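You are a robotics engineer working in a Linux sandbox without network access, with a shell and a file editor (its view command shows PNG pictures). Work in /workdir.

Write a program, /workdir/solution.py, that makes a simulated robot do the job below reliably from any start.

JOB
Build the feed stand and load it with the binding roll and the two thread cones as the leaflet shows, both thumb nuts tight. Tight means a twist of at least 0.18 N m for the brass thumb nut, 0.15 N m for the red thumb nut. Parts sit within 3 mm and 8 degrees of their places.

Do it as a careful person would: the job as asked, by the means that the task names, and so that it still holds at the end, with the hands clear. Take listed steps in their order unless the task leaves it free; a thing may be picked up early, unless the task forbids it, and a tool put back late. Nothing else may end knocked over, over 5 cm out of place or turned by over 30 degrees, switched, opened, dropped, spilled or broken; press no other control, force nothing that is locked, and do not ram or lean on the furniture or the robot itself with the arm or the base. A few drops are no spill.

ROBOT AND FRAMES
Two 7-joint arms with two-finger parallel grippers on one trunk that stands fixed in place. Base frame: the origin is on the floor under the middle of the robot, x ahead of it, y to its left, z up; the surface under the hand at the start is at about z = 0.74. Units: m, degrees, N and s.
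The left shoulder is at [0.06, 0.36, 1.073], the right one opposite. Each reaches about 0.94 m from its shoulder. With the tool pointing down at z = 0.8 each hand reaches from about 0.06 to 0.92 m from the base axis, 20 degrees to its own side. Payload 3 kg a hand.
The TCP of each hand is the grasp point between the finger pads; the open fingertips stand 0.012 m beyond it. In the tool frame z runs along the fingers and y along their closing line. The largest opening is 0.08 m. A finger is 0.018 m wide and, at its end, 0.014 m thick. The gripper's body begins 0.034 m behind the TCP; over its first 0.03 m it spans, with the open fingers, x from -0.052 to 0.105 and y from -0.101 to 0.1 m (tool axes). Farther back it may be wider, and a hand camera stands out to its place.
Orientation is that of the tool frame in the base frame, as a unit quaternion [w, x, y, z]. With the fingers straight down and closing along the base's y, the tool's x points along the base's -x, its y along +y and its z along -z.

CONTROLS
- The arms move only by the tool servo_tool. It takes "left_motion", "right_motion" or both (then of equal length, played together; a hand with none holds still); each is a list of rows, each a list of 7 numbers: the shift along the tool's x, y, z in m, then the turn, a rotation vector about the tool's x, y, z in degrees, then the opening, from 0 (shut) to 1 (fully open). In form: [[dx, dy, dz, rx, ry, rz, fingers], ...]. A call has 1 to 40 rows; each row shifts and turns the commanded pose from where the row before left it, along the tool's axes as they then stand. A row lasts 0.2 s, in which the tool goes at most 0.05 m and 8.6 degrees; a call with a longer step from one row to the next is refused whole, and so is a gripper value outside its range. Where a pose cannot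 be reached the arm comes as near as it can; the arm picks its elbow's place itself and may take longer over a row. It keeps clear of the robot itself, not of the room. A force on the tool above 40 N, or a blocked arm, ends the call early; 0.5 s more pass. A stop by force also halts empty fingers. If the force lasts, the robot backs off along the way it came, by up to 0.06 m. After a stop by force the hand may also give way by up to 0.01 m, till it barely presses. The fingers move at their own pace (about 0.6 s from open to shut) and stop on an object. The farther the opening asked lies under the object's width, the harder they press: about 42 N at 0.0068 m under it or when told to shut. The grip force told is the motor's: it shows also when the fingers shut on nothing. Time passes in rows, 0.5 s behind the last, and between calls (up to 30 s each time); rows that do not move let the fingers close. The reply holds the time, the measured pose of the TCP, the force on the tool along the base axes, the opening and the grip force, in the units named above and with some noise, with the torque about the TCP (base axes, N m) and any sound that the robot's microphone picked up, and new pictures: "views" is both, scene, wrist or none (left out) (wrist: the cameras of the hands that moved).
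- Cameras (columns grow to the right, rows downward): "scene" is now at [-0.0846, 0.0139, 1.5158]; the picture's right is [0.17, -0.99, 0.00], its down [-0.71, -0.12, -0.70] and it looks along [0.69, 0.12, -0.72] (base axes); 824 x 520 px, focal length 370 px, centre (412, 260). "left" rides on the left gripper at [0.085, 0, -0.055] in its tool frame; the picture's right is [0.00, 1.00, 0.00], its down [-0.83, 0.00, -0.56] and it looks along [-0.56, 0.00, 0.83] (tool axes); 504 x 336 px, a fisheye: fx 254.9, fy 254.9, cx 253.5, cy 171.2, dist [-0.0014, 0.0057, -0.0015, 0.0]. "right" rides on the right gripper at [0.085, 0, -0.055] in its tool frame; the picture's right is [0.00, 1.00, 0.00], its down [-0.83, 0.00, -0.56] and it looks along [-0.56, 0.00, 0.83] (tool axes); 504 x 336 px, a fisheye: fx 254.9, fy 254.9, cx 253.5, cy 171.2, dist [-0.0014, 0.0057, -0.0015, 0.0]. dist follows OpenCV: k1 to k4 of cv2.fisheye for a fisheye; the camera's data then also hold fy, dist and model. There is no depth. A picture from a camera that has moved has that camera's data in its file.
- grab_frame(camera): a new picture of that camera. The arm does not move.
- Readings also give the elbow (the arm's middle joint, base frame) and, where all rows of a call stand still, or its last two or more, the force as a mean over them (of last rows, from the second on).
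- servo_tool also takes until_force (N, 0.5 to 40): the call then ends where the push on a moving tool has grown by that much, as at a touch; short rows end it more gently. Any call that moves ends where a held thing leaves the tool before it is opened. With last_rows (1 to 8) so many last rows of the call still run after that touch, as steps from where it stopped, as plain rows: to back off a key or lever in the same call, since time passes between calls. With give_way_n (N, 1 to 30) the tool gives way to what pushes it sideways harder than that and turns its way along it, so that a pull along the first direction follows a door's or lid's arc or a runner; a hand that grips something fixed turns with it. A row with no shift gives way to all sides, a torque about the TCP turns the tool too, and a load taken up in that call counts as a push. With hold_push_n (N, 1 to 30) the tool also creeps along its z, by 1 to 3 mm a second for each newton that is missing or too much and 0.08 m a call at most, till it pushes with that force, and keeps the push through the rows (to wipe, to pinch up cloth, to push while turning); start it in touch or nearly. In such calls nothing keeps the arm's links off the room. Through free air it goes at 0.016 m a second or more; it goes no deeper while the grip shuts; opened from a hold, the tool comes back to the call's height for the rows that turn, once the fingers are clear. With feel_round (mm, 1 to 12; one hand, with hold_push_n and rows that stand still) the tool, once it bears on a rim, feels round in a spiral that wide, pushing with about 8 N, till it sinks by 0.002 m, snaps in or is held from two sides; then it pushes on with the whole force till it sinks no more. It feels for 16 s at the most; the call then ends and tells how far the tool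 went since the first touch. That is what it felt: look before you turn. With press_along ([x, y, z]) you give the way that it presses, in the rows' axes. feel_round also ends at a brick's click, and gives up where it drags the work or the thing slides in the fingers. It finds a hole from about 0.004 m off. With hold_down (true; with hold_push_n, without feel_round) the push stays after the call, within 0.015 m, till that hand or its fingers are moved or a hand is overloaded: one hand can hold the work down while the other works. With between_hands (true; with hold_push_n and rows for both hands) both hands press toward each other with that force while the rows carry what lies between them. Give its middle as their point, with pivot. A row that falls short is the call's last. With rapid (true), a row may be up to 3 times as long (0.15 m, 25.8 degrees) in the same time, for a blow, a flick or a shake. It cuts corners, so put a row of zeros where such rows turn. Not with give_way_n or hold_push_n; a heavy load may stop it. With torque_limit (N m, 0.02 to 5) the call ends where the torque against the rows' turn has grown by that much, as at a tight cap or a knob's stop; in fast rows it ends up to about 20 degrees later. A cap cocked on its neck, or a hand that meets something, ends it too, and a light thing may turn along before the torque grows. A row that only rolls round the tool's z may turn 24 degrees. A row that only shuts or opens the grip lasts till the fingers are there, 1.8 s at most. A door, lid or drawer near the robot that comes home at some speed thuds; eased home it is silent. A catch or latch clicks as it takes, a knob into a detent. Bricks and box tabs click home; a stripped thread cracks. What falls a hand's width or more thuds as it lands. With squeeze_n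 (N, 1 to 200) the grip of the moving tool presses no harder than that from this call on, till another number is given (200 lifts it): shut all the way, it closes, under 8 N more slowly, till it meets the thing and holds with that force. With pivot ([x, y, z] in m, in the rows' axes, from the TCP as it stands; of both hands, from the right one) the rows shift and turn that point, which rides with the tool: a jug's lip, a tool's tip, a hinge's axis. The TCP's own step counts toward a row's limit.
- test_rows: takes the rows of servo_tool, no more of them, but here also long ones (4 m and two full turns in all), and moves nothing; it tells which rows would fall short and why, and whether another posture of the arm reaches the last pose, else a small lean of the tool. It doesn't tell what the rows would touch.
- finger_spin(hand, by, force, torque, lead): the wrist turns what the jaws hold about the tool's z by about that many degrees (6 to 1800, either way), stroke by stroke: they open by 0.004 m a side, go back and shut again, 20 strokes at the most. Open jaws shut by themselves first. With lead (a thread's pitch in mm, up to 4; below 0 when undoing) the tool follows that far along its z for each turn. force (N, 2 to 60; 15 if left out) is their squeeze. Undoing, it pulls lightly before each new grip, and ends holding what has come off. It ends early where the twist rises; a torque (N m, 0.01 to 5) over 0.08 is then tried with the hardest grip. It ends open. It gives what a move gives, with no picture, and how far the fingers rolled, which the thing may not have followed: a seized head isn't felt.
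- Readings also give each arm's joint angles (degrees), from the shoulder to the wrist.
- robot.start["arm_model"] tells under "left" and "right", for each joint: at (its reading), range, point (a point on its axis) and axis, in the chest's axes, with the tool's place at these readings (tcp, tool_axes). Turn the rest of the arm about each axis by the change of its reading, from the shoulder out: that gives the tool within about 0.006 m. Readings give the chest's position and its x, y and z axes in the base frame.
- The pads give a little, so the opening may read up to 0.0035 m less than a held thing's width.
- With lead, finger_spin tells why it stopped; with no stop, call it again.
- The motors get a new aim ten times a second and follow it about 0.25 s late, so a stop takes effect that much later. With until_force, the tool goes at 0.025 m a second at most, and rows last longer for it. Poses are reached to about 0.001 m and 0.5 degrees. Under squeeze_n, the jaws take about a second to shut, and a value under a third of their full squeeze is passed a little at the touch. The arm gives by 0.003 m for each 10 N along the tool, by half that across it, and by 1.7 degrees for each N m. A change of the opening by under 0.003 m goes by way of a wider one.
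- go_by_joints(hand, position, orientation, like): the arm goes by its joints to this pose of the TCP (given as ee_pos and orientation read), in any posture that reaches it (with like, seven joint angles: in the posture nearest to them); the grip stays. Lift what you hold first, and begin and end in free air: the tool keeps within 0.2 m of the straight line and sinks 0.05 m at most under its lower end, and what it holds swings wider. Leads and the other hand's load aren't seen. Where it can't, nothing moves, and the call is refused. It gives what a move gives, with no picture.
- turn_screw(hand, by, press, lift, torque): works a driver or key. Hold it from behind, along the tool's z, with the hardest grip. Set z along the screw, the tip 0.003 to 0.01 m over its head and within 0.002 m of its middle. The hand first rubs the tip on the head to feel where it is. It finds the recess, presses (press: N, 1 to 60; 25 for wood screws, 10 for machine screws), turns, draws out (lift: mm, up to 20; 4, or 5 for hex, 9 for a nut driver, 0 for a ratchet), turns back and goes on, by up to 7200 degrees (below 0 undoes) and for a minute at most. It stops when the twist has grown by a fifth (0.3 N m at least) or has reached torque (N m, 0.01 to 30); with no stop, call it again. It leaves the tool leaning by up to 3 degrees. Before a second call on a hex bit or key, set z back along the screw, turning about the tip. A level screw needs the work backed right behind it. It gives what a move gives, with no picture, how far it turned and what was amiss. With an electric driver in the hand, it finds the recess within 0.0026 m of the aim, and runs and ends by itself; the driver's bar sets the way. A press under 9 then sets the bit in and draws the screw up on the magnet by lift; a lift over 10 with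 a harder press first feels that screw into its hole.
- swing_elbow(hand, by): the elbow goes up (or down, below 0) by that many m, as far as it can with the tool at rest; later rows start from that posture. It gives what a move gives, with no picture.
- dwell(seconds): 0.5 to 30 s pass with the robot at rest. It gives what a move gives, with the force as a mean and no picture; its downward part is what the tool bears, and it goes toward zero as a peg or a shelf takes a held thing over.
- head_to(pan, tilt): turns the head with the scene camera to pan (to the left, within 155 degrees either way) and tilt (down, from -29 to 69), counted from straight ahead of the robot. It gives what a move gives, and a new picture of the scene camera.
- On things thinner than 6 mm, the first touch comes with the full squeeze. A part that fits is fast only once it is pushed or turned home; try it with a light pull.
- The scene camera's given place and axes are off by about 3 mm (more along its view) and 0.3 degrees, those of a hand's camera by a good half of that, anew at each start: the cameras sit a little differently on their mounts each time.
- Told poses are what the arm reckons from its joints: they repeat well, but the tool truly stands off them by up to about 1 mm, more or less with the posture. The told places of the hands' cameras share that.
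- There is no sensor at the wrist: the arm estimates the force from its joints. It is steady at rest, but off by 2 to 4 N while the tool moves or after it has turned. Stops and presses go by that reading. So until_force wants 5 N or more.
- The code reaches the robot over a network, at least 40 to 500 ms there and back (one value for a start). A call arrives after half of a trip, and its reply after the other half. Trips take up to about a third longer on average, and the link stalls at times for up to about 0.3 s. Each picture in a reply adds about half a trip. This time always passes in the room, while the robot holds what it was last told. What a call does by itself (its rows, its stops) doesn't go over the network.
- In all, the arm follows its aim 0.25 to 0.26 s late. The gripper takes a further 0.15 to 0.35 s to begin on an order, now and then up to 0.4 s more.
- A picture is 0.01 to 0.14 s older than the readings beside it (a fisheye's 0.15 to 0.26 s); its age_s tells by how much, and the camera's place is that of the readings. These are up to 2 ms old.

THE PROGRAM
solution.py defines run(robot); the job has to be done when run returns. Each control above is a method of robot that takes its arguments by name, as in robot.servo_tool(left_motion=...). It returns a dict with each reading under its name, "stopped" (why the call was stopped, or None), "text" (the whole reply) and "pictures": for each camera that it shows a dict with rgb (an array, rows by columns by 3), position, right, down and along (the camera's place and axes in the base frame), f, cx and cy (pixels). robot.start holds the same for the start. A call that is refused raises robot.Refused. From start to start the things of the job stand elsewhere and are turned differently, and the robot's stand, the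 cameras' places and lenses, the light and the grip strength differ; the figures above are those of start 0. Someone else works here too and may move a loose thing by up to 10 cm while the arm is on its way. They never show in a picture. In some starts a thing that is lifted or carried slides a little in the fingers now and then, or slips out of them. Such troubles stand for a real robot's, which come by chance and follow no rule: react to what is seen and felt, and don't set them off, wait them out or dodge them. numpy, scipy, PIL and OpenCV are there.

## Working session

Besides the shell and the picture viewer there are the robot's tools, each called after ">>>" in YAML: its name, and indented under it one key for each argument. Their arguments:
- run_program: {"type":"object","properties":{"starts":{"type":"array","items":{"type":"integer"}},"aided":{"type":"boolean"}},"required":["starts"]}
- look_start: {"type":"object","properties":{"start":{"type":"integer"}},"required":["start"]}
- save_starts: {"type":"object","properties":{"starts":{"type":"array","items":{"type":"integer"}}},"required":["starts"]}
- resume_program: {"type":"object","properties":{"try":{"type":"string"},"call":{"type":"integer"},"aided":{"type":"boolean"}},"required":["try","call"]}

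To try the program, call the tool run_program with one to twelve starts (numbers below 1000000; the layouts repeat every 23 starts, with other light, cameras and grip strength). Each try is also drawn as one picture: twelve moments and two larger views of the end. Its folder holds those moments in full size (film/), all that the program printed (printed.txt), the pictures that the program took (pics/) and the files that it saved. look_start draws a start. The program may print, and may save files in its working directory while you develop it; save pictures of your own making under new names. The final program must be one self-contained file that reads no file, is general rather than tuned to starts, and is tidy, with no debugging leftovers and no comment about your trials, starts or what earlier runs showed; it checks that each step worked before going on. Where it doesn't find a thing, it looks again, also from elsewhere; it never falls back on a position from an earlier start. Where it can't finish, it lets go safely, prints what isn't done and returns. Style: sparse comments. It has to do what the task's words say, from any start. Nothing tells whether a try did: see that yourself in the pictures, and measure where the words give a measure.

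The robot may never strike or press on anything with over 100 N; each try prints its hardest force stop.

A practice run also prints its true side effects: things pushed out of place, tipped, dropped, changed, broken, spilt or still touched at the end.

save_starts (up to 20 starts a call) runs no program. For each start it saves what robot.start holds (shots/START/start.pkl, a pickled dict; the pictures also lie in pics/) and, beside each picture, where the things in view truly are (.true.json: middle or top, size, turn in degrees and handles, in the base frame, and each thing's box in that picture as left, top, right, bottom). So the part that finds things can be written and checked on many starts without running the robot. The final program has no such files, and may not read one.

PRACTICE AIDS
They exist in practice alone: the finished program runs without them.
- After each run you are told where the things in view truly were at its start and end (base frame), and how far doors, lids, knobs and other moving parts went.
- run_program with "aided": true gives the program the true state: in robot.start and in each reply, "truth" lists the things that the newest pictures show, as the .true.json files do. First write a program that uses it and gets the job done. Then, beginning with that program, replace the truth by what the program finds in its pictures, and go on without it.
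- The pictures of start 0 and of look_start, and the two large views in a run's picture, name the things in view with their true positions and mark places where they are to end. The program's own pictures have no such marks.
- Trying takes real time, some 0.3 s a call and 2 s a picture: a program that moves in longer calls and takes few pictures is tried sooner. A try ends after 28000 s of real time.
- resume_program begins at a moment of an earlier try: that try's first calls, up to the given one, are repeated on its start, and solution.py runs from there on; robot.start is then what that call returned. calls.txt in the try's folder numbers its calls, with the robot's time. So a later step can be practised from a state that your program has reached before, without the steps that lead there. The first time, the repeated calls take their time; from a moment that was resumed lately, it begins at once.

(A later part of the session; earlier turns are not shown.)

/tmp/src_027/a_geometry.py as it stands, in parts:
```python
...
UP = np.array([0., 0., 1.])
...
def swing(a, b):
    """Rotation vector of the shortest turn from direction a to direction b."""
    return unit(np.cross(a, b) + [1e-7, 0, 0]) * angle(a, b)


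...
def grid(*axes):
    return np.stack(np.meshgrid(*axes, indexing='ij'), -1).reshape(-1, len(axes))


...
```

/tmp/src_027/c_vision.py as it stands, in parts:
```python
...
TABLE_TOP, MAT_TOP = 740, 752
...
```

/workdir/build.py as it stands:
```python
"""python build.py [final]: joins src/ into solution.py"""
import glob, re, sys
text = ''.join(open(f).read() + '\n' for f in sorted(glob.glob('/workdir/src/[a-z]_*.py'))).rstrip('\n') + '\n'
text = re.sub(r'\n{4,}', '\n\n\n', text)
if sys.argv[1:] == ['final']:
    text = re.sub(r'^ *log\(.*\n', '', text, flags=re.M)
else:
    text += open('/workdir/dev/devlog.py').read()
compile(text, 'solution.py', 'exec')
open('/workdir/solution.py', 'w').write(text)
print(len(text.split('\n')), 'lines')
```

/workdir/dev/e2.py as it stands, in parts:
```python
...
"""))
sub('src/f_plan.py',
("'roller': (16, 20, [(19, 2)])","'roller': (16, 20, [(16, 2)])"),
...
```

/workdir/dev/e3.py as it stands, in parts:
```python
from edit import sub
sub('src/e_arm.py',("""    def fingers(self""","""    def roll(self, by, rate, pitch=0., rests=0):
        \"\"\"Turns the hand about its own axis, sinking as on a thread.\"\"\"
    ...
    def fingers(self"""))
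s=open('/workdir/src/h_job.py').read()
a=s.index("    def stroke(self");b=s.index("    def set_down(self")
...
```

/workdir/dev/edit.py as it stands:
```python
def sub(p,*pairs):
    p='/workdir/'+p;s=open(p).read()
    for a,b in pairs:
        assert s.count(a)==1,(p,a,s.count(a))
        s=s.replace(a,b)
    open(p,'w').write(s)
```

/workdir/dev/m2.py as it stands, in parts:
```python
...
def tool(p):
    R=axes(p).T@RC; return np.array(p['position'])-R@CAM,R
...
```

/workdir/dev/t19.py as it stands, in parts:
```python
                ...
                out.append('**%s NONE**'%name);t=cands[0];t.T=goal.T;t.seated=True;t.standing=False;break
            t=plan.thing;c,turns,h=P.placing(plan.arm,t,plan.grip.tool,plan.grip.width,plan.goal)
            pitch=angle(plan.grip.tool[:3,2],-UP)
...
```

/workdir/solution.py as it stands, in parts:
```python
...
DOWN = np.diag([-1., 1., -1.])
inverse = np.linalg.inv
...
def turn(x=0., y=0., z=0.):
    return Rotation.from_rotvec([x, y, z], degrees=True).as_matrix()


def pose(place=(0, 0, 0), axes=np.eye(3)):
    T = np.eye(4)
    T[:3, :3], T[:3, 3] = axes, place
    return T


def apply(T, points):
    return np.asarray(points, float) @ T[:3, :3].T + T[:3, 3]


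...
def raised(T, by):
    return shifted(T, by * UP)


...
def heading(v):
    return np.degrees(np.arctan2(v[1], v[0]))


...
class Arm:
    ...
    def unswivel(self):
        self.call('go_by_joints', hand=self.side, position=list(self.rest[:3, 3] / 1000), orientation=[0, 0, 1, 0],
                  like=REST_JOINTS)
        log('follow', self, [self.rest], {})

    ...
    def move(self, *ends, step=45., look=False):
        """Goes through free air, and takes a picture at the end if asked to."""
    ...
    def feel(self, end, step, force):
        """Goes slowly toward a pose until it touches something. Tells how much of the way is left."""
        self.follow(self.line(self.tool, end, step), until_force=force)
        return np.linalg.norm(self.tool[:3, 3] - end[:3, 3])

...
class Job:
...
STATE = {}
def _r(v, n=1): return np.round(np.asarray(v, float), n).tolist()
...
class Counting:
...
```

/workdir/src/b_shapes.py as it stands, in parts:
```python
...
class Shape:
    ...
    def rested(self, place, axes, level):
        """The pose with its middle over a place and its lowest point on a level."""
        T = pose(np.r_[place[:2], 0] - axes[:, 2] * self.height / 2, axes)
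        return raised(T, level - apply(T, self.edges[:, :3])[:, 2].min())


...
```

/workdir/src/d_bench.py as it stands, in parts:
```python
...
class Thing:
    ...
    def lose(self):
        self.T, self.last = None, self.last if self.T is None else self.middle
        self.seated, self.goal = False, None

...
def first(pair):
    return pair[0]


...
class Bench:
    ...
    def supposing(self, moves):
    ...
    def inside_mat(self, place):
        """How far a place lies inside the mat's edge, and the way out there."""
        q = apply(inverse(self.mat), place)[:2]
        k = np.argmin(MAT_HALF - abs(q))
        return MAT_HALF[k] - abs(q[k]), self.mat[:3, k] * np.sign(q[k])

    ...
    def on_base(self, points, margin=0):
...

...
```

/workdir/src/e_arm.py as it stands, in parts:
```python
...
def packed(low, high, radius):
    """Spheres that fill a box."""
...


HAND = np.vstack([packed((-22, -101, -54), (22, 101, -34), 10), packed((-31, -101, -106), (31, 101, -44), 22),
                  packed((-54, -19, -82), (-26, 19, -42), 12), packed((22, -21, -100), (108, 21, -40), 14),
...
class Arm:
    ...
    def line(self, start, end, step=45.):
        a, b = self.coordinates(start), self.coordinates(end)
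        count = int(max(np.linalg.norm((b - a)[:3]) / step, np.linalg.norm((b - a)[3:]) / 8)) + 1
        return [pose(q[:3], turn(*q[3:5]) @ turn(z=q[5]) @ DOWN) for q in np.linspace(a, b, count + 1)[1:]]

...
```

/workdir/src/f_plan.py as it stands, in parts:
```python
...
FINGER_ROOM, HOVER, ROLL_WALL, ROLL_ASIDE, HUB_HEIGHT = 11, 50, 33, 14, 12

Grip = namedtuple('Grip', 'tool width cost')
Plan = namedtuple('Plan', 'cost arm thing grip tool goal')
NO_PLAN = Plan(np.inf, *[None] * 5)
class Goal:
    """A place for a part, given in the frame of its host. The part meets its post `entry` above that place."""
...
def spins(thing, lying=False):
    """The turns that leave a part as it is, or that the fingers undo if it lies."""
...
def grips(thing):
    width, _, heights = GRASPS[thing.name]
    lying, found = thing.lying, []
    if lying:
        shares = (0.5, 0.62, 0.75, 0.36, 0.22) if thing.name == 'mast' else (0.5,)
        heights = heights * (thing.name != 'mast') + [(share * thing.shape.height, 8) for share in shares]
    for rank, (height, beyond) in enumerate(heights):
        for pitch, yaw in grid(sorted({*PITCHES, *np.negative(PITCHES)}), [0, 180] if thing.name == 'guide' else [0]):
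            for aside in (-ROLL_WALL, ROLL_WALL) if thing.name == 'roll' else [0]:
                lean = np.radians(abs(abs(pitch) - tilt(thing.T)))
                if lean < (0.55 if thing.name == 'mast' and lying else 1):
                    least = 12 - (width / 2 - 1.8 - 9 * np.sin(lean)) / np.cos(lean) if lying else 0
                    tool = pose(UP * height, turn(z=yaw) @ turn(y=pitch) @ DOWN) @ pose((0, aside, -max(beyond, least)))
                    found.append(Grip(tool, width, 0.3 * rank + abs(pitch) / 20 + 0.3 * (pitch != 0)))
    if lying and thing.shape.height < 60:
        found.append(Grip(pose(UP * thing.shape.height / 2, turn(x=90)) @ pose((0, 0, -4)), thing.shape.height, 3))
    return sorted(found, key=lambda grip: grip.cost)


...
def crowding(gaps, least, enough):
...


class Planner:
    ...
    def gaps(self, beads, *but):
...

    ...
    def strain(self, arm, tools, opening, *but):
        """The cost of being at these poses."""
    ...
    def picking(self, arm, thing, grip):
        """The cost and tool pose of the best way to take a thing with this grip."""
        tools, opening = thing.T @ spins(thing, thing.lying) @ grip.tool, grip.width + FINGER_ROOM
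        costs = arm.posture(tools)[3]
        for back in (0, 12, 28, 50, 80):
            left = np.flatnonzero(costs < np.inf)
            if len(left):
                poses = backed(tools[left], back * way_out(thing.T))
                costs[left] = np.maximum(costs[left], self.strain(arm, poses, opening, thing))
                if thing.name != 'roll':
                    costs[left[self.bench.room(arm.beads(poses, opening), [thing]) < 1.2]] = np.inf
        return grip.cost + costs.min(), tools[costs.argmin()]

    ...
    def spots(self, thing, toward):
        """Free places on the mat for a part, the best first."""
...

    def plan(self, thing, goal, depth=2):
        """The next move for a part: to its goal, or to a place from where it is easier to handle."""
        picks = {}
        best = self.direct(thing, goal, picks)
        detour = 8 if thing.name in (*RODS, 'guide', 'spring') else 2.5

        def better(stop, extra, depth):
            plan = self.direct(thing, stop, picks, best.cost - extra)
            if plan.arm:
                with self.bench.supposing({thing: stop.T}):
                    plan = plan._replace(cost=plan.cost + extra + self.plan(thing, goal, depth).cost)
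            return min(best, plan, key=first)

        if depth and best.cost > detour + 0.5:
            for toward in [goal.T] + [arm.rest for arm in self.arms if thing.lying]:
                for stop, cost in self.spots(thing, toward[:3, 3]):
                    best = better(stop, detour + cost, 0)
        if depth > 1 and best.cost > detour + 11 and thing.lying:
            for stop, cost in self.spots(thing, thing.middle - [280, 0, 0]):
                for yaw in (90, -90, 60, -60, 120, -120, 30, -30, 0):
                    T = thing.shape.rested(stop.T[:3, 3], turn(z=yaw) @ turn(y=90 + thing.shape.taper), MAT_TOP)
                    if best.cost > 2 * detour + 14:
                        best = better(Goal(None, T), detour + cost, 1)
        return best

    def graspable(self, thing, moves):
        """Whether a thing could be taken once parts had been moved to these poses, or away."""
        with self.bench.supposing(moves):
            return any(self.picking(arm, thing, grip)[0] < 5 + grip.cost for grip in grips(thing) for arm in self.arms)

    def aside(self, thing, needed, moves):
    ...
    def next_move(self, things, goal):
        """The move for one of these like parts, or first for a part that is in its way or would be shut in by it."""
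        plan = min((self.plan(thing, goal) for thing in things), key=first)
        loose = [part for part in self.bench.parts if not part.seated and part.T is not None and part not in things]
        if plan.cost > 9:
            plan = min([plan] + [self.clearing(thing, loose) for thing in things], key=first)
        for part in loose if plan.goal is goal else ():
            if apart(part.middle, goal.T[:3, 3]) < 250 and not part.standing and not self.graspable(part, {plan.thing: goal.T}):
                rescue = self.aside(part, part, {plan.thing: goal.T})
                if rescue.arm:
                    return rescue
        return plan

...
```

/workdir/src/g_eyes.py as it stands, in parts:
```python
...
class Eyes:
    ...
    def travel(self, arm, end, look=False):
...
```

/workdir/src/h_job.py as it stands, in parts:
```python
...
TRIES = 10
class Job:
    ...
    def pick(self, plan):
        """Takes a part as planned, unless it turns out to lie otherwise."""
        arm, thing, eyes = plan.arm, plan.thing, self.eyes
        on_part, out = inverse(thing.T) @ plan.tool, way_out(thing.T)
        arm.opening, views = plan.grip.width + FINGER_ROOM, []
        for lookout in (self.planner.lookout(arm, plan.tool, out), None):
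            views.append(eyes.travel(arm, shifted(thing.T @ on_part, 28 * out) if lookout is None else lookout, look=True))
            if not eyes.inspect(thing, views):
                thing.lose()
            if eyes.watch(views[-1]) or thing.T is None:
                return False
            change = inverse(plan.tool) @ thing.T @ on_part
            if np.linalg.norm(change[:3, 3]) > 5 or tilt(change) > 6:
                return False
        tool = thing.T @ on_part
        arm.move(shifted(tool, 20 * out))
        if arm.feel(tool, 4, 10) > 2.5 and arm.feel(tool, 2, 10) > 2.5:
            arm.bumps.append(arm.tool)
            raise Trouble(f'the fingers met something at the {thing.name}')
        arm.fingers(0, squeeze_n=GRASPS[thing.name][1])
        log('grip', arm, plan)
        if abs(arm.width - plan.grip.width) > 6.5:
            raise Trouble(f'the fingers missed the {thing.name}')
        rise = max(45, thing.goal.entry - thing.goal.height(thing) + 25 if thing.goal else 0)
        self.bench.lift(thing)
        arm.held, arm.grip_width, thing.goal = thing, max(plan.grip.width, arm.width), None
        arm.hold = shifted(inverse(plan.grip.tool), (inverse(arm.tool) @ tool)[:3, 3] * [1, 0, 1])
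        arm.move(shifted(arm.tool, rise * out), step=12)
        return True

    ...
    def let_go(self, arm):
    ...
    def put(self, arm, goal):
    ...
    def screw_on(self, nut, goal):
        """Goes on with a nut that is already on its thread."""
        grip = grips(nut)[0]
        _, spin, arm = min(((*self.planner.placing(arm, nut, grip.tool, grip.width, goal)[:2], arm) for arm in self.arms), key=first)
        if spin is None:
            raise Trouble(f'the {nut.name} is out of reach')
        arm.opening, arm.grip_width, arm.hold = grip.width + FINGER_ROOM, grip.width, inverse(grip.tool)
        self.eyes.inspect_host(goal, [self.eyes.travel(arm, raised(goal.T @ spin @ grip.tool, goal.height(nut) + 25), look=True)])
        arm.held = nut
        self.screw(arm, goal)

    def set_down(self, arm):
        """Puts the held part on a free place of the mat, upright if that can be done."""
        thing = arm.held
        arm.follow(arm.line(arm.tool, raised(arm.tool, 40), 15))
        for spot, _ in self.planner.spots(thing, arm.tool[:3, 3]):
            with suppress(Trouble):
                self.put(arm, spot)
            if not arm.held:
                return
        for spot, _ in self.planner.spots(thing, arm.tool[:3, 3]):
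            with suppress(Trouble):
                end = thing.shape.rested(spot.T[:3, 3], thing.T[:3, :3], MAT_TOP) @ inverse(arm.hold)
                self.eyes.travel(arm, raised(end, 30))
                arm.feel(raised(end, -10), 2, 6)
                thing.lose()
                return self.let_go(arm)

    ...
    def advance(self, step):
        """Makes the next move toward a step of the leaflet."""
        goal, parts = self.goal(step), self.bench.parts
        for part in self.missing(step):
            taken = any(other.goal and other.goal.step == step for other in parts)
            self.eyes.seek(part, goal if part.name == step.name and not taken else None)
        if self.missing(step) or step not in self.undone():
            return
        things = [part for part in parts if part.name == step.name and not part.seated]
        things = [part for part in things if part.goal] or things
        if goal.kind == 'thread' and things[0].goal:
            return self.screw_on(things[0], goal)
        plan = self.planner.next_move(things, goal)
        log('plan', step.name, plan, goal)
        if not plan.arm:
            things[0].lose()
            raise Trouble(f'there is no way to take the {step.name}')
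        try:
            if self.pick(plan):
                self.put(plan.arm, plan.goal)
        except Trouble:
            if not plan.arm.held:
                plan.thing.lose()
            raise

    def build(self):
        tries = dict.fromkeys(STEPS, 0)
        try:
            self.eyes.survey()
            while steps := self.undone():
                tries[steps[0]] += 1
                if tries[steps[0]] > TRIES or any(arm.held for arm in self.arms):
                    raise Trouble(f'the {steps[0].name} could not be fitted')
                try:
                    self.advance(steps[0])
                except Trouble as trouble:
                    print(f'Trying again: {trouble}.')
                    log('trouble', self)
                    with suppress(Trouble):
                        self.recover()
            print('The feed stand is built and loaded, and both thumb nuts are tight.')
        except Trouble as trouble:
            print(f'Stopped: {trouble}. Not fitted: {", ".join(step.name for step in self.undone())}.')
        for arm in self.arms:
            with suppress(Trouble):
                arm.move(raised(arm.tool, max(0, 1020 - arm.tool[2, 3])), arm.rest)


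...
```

```bash
cd /workdir; python build.py; cat >> solution.py <<'E'

def run(robot):
    STATE['robot'] = robot; job = STATE['job'] = Job(Counting(robot))
    arm = job.arms[0]
    for a in job.arms:
        a.move(raised(a.tool, max(0, 1020 - a.tool[2, 3])), a.rest); a.unswivel()
    top = np.array([695, 160, 838.3])
    az = heading(top - arm.shoulder)
    axes = turn(z=az) @ turn(y=-58) @ turn(z=180) @ DOWN
    print(axes.round(2))
    arm.opening = 40
    arm.move(pose(top + [0, 0, 160], axes))
    for y in (0, 28, 45, 62, 80, 94, -45, -80):
        out = []
        for z in (-38, -48, -62, -80, -100, -120):
            end = pose(top - axes @ [-12, y, z], axes)
            start = raised(end, 62 if abs(y) < 30 else 34)
            try:
                arm.move(raised(arm.tool, max(0, start[2, 3] + 15 - arm.tool[2, 3])), raised(start, 15), start)
            except Trouble as t:
                print(t); continue
            arm.feel(end, 1.5, 5)
            rim = top + turn(z=az) @ [3.3, 0, 0]
            out.append((_r(apply(inverse(arm.tool), rim), 0), _r(arm.force[2], 0)))
            arm.move(raised(arm.tool, 30))
        print(y, out)
E
```

```text
1891 lines
```

>>> run_program:
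  starts: [1]
  aided: true

```text
start 1: the program crashed; ended at 20 s after 12 calls; force stops 0; side effects: none; picture: runs/029_start1/film.png
truly, at the start (base frame, m): red felt washer middle [0.72, 0.292, 0.763], turned -90.0 degrees; white reel flange middle [0.79, 0.485, 0.759], turned 2.0 degrees; small binding roll middle [0.82, 0.298, 0.764], turned -90.0 degrees; yellow reel flange middle [0.638, 0.502, 0.76], turned -101.0 degrees; brake spring middle [0.653, 0.322, 0.769], turned -90.0 degrees; green guide roller middle [0.593, 0.295, 0.776], turned -90.0 degrees; spool pin middle [0.593, -0.155, 0.794], turned -90.0 degrees; spool plate middle [0.835, -0.168, 0.765], turned -90.0 degrees; orange foam pad middle [0.747, -0.168, 0.765], turned -90.0 degrees; cone holder middle [0.555, 0.027, 0.772], turned 144.0 degrees; small black thread cone middle [0.777, -0.366, 0.797], turned 75.0 degrees; spool pin middle [0.593, -0.207, 0.794], turned -90.0 degrees; spool plate middle [0.835, -0.256, 0.765], turned -90.0 degrees; orange foam pad middle [0.747, -0.256, 0.765], turned -90.0 degrees; cone holder middle [0.648, -0.335, 0.772], turned 135.0 degrees; small red thread cone middle [0.655, -0.42, 0.785], turned 126.0 degrees
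truly, at the end (base frame, m): red felt washer middle [0.72, 0.292, 0.763], turned -90.0 degrees; white reel flange middle [0.79, 0.485, 0.759], turned 2.0 degrees; small binding roll middle [0.82, 0.298, 0.764], turned -90.0 degrees; yellow reel flange middle [0.638, 0.502, 0.76], turned -101.0 degrees; brake spring middle [0.653, 0.322, 0.769], turned -90.0 degrees; green guide roller middle [0.593, 0.295, 0.776], turned -90.0 degrees; spool pin middle [0.593, -0.155, 0.794], turned -90.0 degrees; spool plate middle [0.835, -0.168, 0.765], turned -90.0 degrees; orange foam pad middle [0.747, -0.168, 0.765], turned -90.0 degrees; cone holder middle [0.555, 0.027, 0.772], turned 144.0 degrees; small black thread cone middle [0.777, -0.366, 0.797], turned 75.0 degrees; spool pin middle [0.593, -0.207, 0.794], turned -90.0 degrees; spool plate middle [0.835, -0.256, 0.765], turned -90.0 degrees; orange foam pad middle [0.747, -0.256, 0.765], turned -90.0 degrees; cone holder middle [0.648, -0.335, 0.772], turned 135.0 degrees; small red thread cone middle [0.655, -0.42, 0.785], turned 126.0 degrees
[[ 0.51 -0.3   0.81]
 [-0.16 -0.95 -0.25]
 [ 0.85 -0.   -0.53]]
the left arm fell short
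the left arm fell short
the left arm fell short
the left arm fell short
Traceback (most recent call last):
  File "solution.py", line 973, in call
    self.read(getattr(self.robot, control)(**arguments))
              ~~~~~~~~~~~~~~~~~~~~~~~~~~~~^^^^^^^^^^^^^
  File "solution.py", line 1874, in call
    r = getattr(s.robot, name)(**k); REC['calls'] += 1
Refused: row 1 steps farther than a row can; nothing moved

During handling of the above exception, another exception occurred:

Traceback (most recent call last):
  File "solution.py", line 1912, in run
    arm.feel(end, 1.5, 5)
    ~~~~~~~~^^^^^^^^^^^^^
  File "solution.py", line 1017, in feel
    self.follow(self.line(self.tool, end, step), until_force=force)
    ~~~~~~~~~~~^^^^^^^^^^^^^^^^^^^^^^^^^^^^^^^^^^^^^^^^^^^^^^^^^^^^
  File "solution.py", line 994, in follow
    self.call('servo_tool', **{self.side + '_motion': rows}, views='none' if poses else views, **options)
    ~~~~~~~~~^^^^^^^^^^^^^^^^^^^^^^^^^^^^^^^^^^^^^^^^^^^^^^^^^^^^^^^^^^^^^^^^^^^^^^^^^^^^^^^^^^^^^^^^^^^^
  File "solution.py", line 975, in call
    raise Trouble(f'the {self.side} arm refused a move: {reason}')
<run_path>.Trouble: the left arm refused a move: row 1 steps farther than a row can; nothing moved
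```

```bash
cd /workdir/dev; export OMP_NUM_THREADS=1; python - <<'E'
from edit import sub
sub('src/e_arm.py',
("packed((-22, -101, -54), (22, 101, -34), 10), packed((-31, -101, -106), (31, 101, -44), 22),","packed((-22, -101, -68), (22, 101, -34), 10), packed((-29, -101, -110), (29, 101, -60), 22),"),
("""        count = int(max(np.linalg.norm((b - a)[:3]) / step, np.linalg.norm((b - a)[3:]) / 8)) + 1
""","""        degrees = 8 - max(np.hypot(*a[3:5]), np.hypot(*b[3:5])) / 40
        count = int(max(np.linalg.norm((b - a)[:3]) / step, np.linalg.norm((b - a)[3:]) / degrees)) + 1
"""))
sub('src/f_plan.py',
("Grip = namedtuple('Grip', 'tool width cost')","Grip = namedtuple('Grip', 'tool width opening cost')"),
("shares = (0.5, 0.62, 0.75, 0.36, 0.22) if thing.name == 'mast' else (0.5,)","shares = (0.5, 0.62, 0.75, 0.36, 0.22) if thing.name == 'mast' else (0.5, 0.28)"),
("found.append(Grip(tool, width, 0.3 * rank + abs(pitch) / 20 + 0.3 * (pitch != 0)))","found.append(Grip(tool, width, width + room, 0.3 * rank + abs(pitch) / 20 + 0.3 * (pitch != 0)))"),
("    lying, found = thing.lying, []\n","    lying, room, found = thing.lying, FINGER_ROOM + 7 * thing.lying, []\n"),
("""        found.append(Grip(pose(UP * thing.shape.height / 2, turn(x=90)) @ pose((0, 0, -4)), thing.shape.height, 3))
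""","""        length = thing.shape.height
        found.append(Grip(pose(UP * length / 2, turn(x=90)) @ pose((0, 0, -4)), length, length + room, 3))
"""),
("""        tools, opening = thing.T @ spins(thing, thing.lying) @ grip.tool, grip.width + FINGER_ROOM
""","""        tools, opening = thing.T @ spins(thing, thing.lying) @ grip.tool, grip.opening
"""),
("""    def graspable(self, thing, moves):
        \"\"\"Whether a thing could be taken once parts had been moved to these poses, or away.\"\"\"
        with self.bench.supposing(moves):
            return any(self.picking(arm, thing, grip)[0] < 5 + grip.cost for grip in grips(thing) for arm in self.arms)
""","""    def takes(self, thing):
        \"\"\"All ways to take a thing, with no goal for it.\"\"\"
        for grip in grips(thing):
            for arm in self.arms:
                cost, tool = self.picking(arm, thing, grip)
                yield Plan(cost, arm, thing, grip, tool, None)

    def graspable(self, thing, moves):
        \"\"\"Whether a thing could be taken once parts had been moved to these poses, or away.\"\"\"
        with self.bench.supposing(moves):
            return any(plan.cost < 5 + 3 * thing.lying + plan.grip.cost for plan in self.takes(thing))
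"""),
("""        for part in loose if plan.goal is goal else ():
""","""        if not plan.arm:
            return min([NO_PLAN] + [plan for thing in things for plan in self.takes(thing)], key=first)
        for part in loose if plan.goal is goal else ():
"""))
sub('src/h_job.py',
("arm.opening, views = plan.grip.width + FINGER_ROOM, []","arm.opening, views = plan.grip.opening, []"),
("arm.opening, arm.grip_width, arm.hold = grip.width + FINGER_ROOM, grip.width, inverse(grip.tool)","arm.opening, arm.grip_width, arm.hold = grip.opening, grip.width, inverse(grip.tool)"),
("""        for spot, _ in self.planner.spots(thing, arm.tool[:3, 3]):
            with suppress(Trouble):
                end = thing.shape.rested(spot.T[:3, 3], thing.T[:3, :3], MAT_TOP) @ inverse(arm.hold)
                self.eyes.travel(arm, raised(end, 30))
                arm.feel(raised(end, -10), 2, 6)
                thing.lose()
                return self.let_go(arm)
""","""        for end in self.planner.layings(arm):
            with suppress(Trouble):
                self.eyes.travel(arm, raised(end, 30))
                arm.feel(raised(end, -10), 2, 6)
                thing.lose()
                self.let_go(arm)
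                arm.move(raised(arm.tool, 60), step=15)
            if not arm.held:
                return
"""),
("""            if self.pick(plan):
                self.put(plan.arm, plan.goal)
""","""            if self.pick(plan):
                self.put(plan.arm, plan.goal) if plan.goal else self.set_down(plan.arm)
"""))
sub('src/f_plan.py',
("""    def plan(self, thing, goal, depth=2):
""","""    def layings(self, arm):
        \"\"\"Tool poses that bring the held part down on the mat in any attitude, the best first.\"\"\"
        thing, ends = arm.held, []
        for spot, _ in self.spots(thing, arm.tool[:3, 3]):
            for share, yaw in grid([0, 0.5, 1], [0, 45, -45, 90, -90]):
                axes = turn(z=yaw) @ turn(*share * swing(arm.tool[:3, 2], -UP)) @ thing.T[:3, :3]
                T = thing.shape.rested(spot.T[:3, 3], axes, MAT_TOP)
                cost = self.strain(arm, raised(T @ inverse(arm.hold), 10)[None], arm.grip_width + FINGER_ROOM, thing)[0]
                ends.append((cost + self.footing(thing, T) + abs(yaw) / 90, T @ inverse(arm.hold)))
        return [end for cost, end in sorted(ends, key=first)[:3] if cost < np.inf]

    def footing(self, thing, T):
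        \"\"\"The cost of leaving a part at this pose: it should keep off the others and the mat's edge, and not fall far.\"\"\"
        axis = np.c_[apply(T, np.linspace(0, thing.shape.height, 9)[:, None] * UP), np.full(9, thing.shape.radius)]
        edge = min(self.bench.inside_mat(place)[0] for place in axis[:, :3])
        if self.bench.on_base(axis[:, :3], thing.shape.radius + 5).any():
            return np.inf
        return crowding(self.gaps(axis, thing), 5, 25) + crowding(edge, -15, 15) + (axis[4, 2] - MAT_TOP) / 20

    def plan(self, thing, goal, depth=2):
"""),
("""                    if best.cost > 2 * detour + 14:
                        best = better(Goal(None, T), detour + cost, 1)
""","""                    if best.cost > 2 * detour + 14:
                        best = better(Goal(None, T), detour + cost + self.footing(thing, T), 1)
"""))
E
sed -i "s/plan.grip.tool,plan.grip.width,plan.goal)/plan.grip.tool,plan.grip.width,plan.goal or goal)/; s/^            t=plan.thing;c,turns/            if not plan.goal: out.append('**%s FETCH**'%name);t=plan.thing;t.T=goal.T;t.seated=True;break\n            t=plan.thing;c,turns/" t19.py
(timeout 560 python t19.py 0 1 2 3 4 5 6 7 8 9 10 11 > /tmp/t19a.txt 2>&1 &) ; timeout 560 python t19.py 12 13 14 15 16 17 18 19 20 21 22 > /tmp/t19b.txt 2>&1; sleep 5; cat /tmp/t19a.txt /tmp/t19b.txt | cut -c1-420 | head -40
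```

```text
0 19s brass nut:l>mat[816, 370] c4.9 p17 h0 | holder:r c6.0 p45 h0 | mast:r>mat[576, 60] c0.9 p0 h0 | red nut:r>mat[676, -170] c4.6 p9 h0
1 18s 
2 20s brass nut:r c3.0 p0 h0 | red nut:r>mat[676, -220] c6.3 p25 h0
3 23s brass nut:l>mat[596, 420] c6.9 p52 h0 | holder:r c3.6 p25 h0 | red nut:r>mat[676, -120] c3.5 p0 h0
4 17s holder:r c7.1 p39 h0
5 16s 
6 20s red nut:r>mat[676, -290] c6.7 p45 h0
7 10s brass nut:l>mat[746, 360] c4.9 p17 h0 | black cone:r>mat[666, -180] c2.3 p25 h0 | holder:r c4.7 p32 h0
8 10s white flange:l c4.1 p25 h14 | brass nut:l>mat[816, 370] c5.0 p17 h0 | holder:r c2.8 p17 h0
9 9s red nut:r>mat[676, -170] c5.0 p17 h0
10 10s mast:r>mat[576, 10] c0.8 p0 h0 | red cone:r c2.9 p32 h0
11 11s brass nut:l>mat[816, 370] c3.7 p9 h0
12 17s mast:r>mat[576, 60] c0.9 p0 h0 | holder:r c3.5 p32 h0
13 12s holder:r c5.1 p52 h0 | red nut:r>mat[676, -170] c6.8 p25 h0
14 17s brass nut:l>mat[816, 370] c4.4 p9 h0
15 31s mast:r>mat[576, 60] c0.9 p0 h0 | holder:r>mat[635, -328] c17.1 p70 h0 | holder:r c8.0 p52 h14
16 17s black cone:r c3.1 p32 h0 | red nut:r>mat[676, -120] c3.5 p0 h0
17 11s brass nut:l>mat[806, 370] c5.2 p25 h0 | mast:r>mat[576, 60] c0.8 p0 h0
18 35s black cone:r>mat[666, -180] c0.2 p0 h0 | mast:r>mat[576, 60] c0.9 p0 h0 | holder:r>mat[786, -190] c18.1 p70 h0 | holder:r c6.1 p52 h3
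19 14s brass nut:l>mat[676, 440] c6.4 p39 h0 | red nut:r>mat[676, -120] c5.3 p17 h0
20 11s mast:r>mat[576, 10] c0.9 p0 h0 | holder:r c4.0 p32 h0
21 12s mast:r>mat[576, 60] c0.8 p0 h0 | holder:r c2.9 p25 h0
22 12s white flange:l c2.5 p9 h17 | brass nut:l>mat[816, 370] c4.1 p9 h0 | mast:r>mat[576, 60] c0.9 p0 h0 | holder:r c3.7 p32 h0
```

```bash
cd /workdir/dev; python - <<'E'
from edit import sub
sub('src/h_job.py',
("""        for end in self.planner.layings(arm):
            with suppress(Trouble):
                self.eyes.travel(arm, raised(end, 30))
                arm.feel(raised(end, -10), 2, 6)
                thing.lose()
                self.let_go(arm)
                arm.move(raised(arm.tool, 60), step=15)
            if not arm.held:
                return
""","""        for end in self.planner.layings(arm):
            with suppress(Trouble):
                self.eyes.travel(arm, raised(end, 30))
                break
        if arm.held:
            arm.feel(raised(arm.tool, TABLE_TOP - arm.tool[2, 3]), 3, 6)
            thing.lose()
            self.let_go(arm)
            arm.move(raised(arm.tool, 60), step=15)
"""),
("if tries[steps[0]] > TRIES or any(arm.held for arm in self.arms):","if tries[steps[0]] > TRIES:"))
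E
cd ..; grep -n "def set_down" -A22 src/h_job.py; python build.py
```

```text
189:    def set_down(self, arm):
190-        """Puts the held part on a free place of the mat, upright if that can be done."""
191-        thing = arm.held
192-        arm.follow(arm.line(arm.tool, raised(arm.tool, 40), 15))
193-        for spot, _ in self.planner.spots(thing, arm.tool[:3, 3]):
194-            with suppress(Trouble):
195-                self.put(arm, spot)
196-            if not arm.held:
197-                return
198-        for end in self.planner.layings(arm):
199-            with suppress(Trouble):
200-                self.eyes.travel(arm, raised(end, 30))
201-                break
202-        if arm.held:
203-            arm.feel(raised(arm.tool, TABLE_TOP - arm.tool[2, 3]), 3, 6)
204-            thing.lose()
205-            self.let_go(arm)
206-            arm.move(raised(arm.tool, 60), step=15)
207-
208-    def recover(self):
209-        """Frees the hands after a step has gone wrong."""
210-        for arm in self.arms:
211-            if arm.held:
1923 lines
```

```bash
cd /workdir/dev; python - <<'E'
from edit import sub
sub('src/h_job.py',("if tries[steps[0]] > TRIES:","if tries[steps[0]] > TRIES or any(arm.held for arm in self.arms):"),
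("""                self.eyes.travel(arm, raised(end, 30))
                break
""","""                if arm.held:
                    self.eyes.travel(arm, raised(end, 30))
                break
"""))
E
cd ..; python build.py; rm -rf /tmp/src_030; cp -r src /tmp/src_030
```

```text
1924 lines
```

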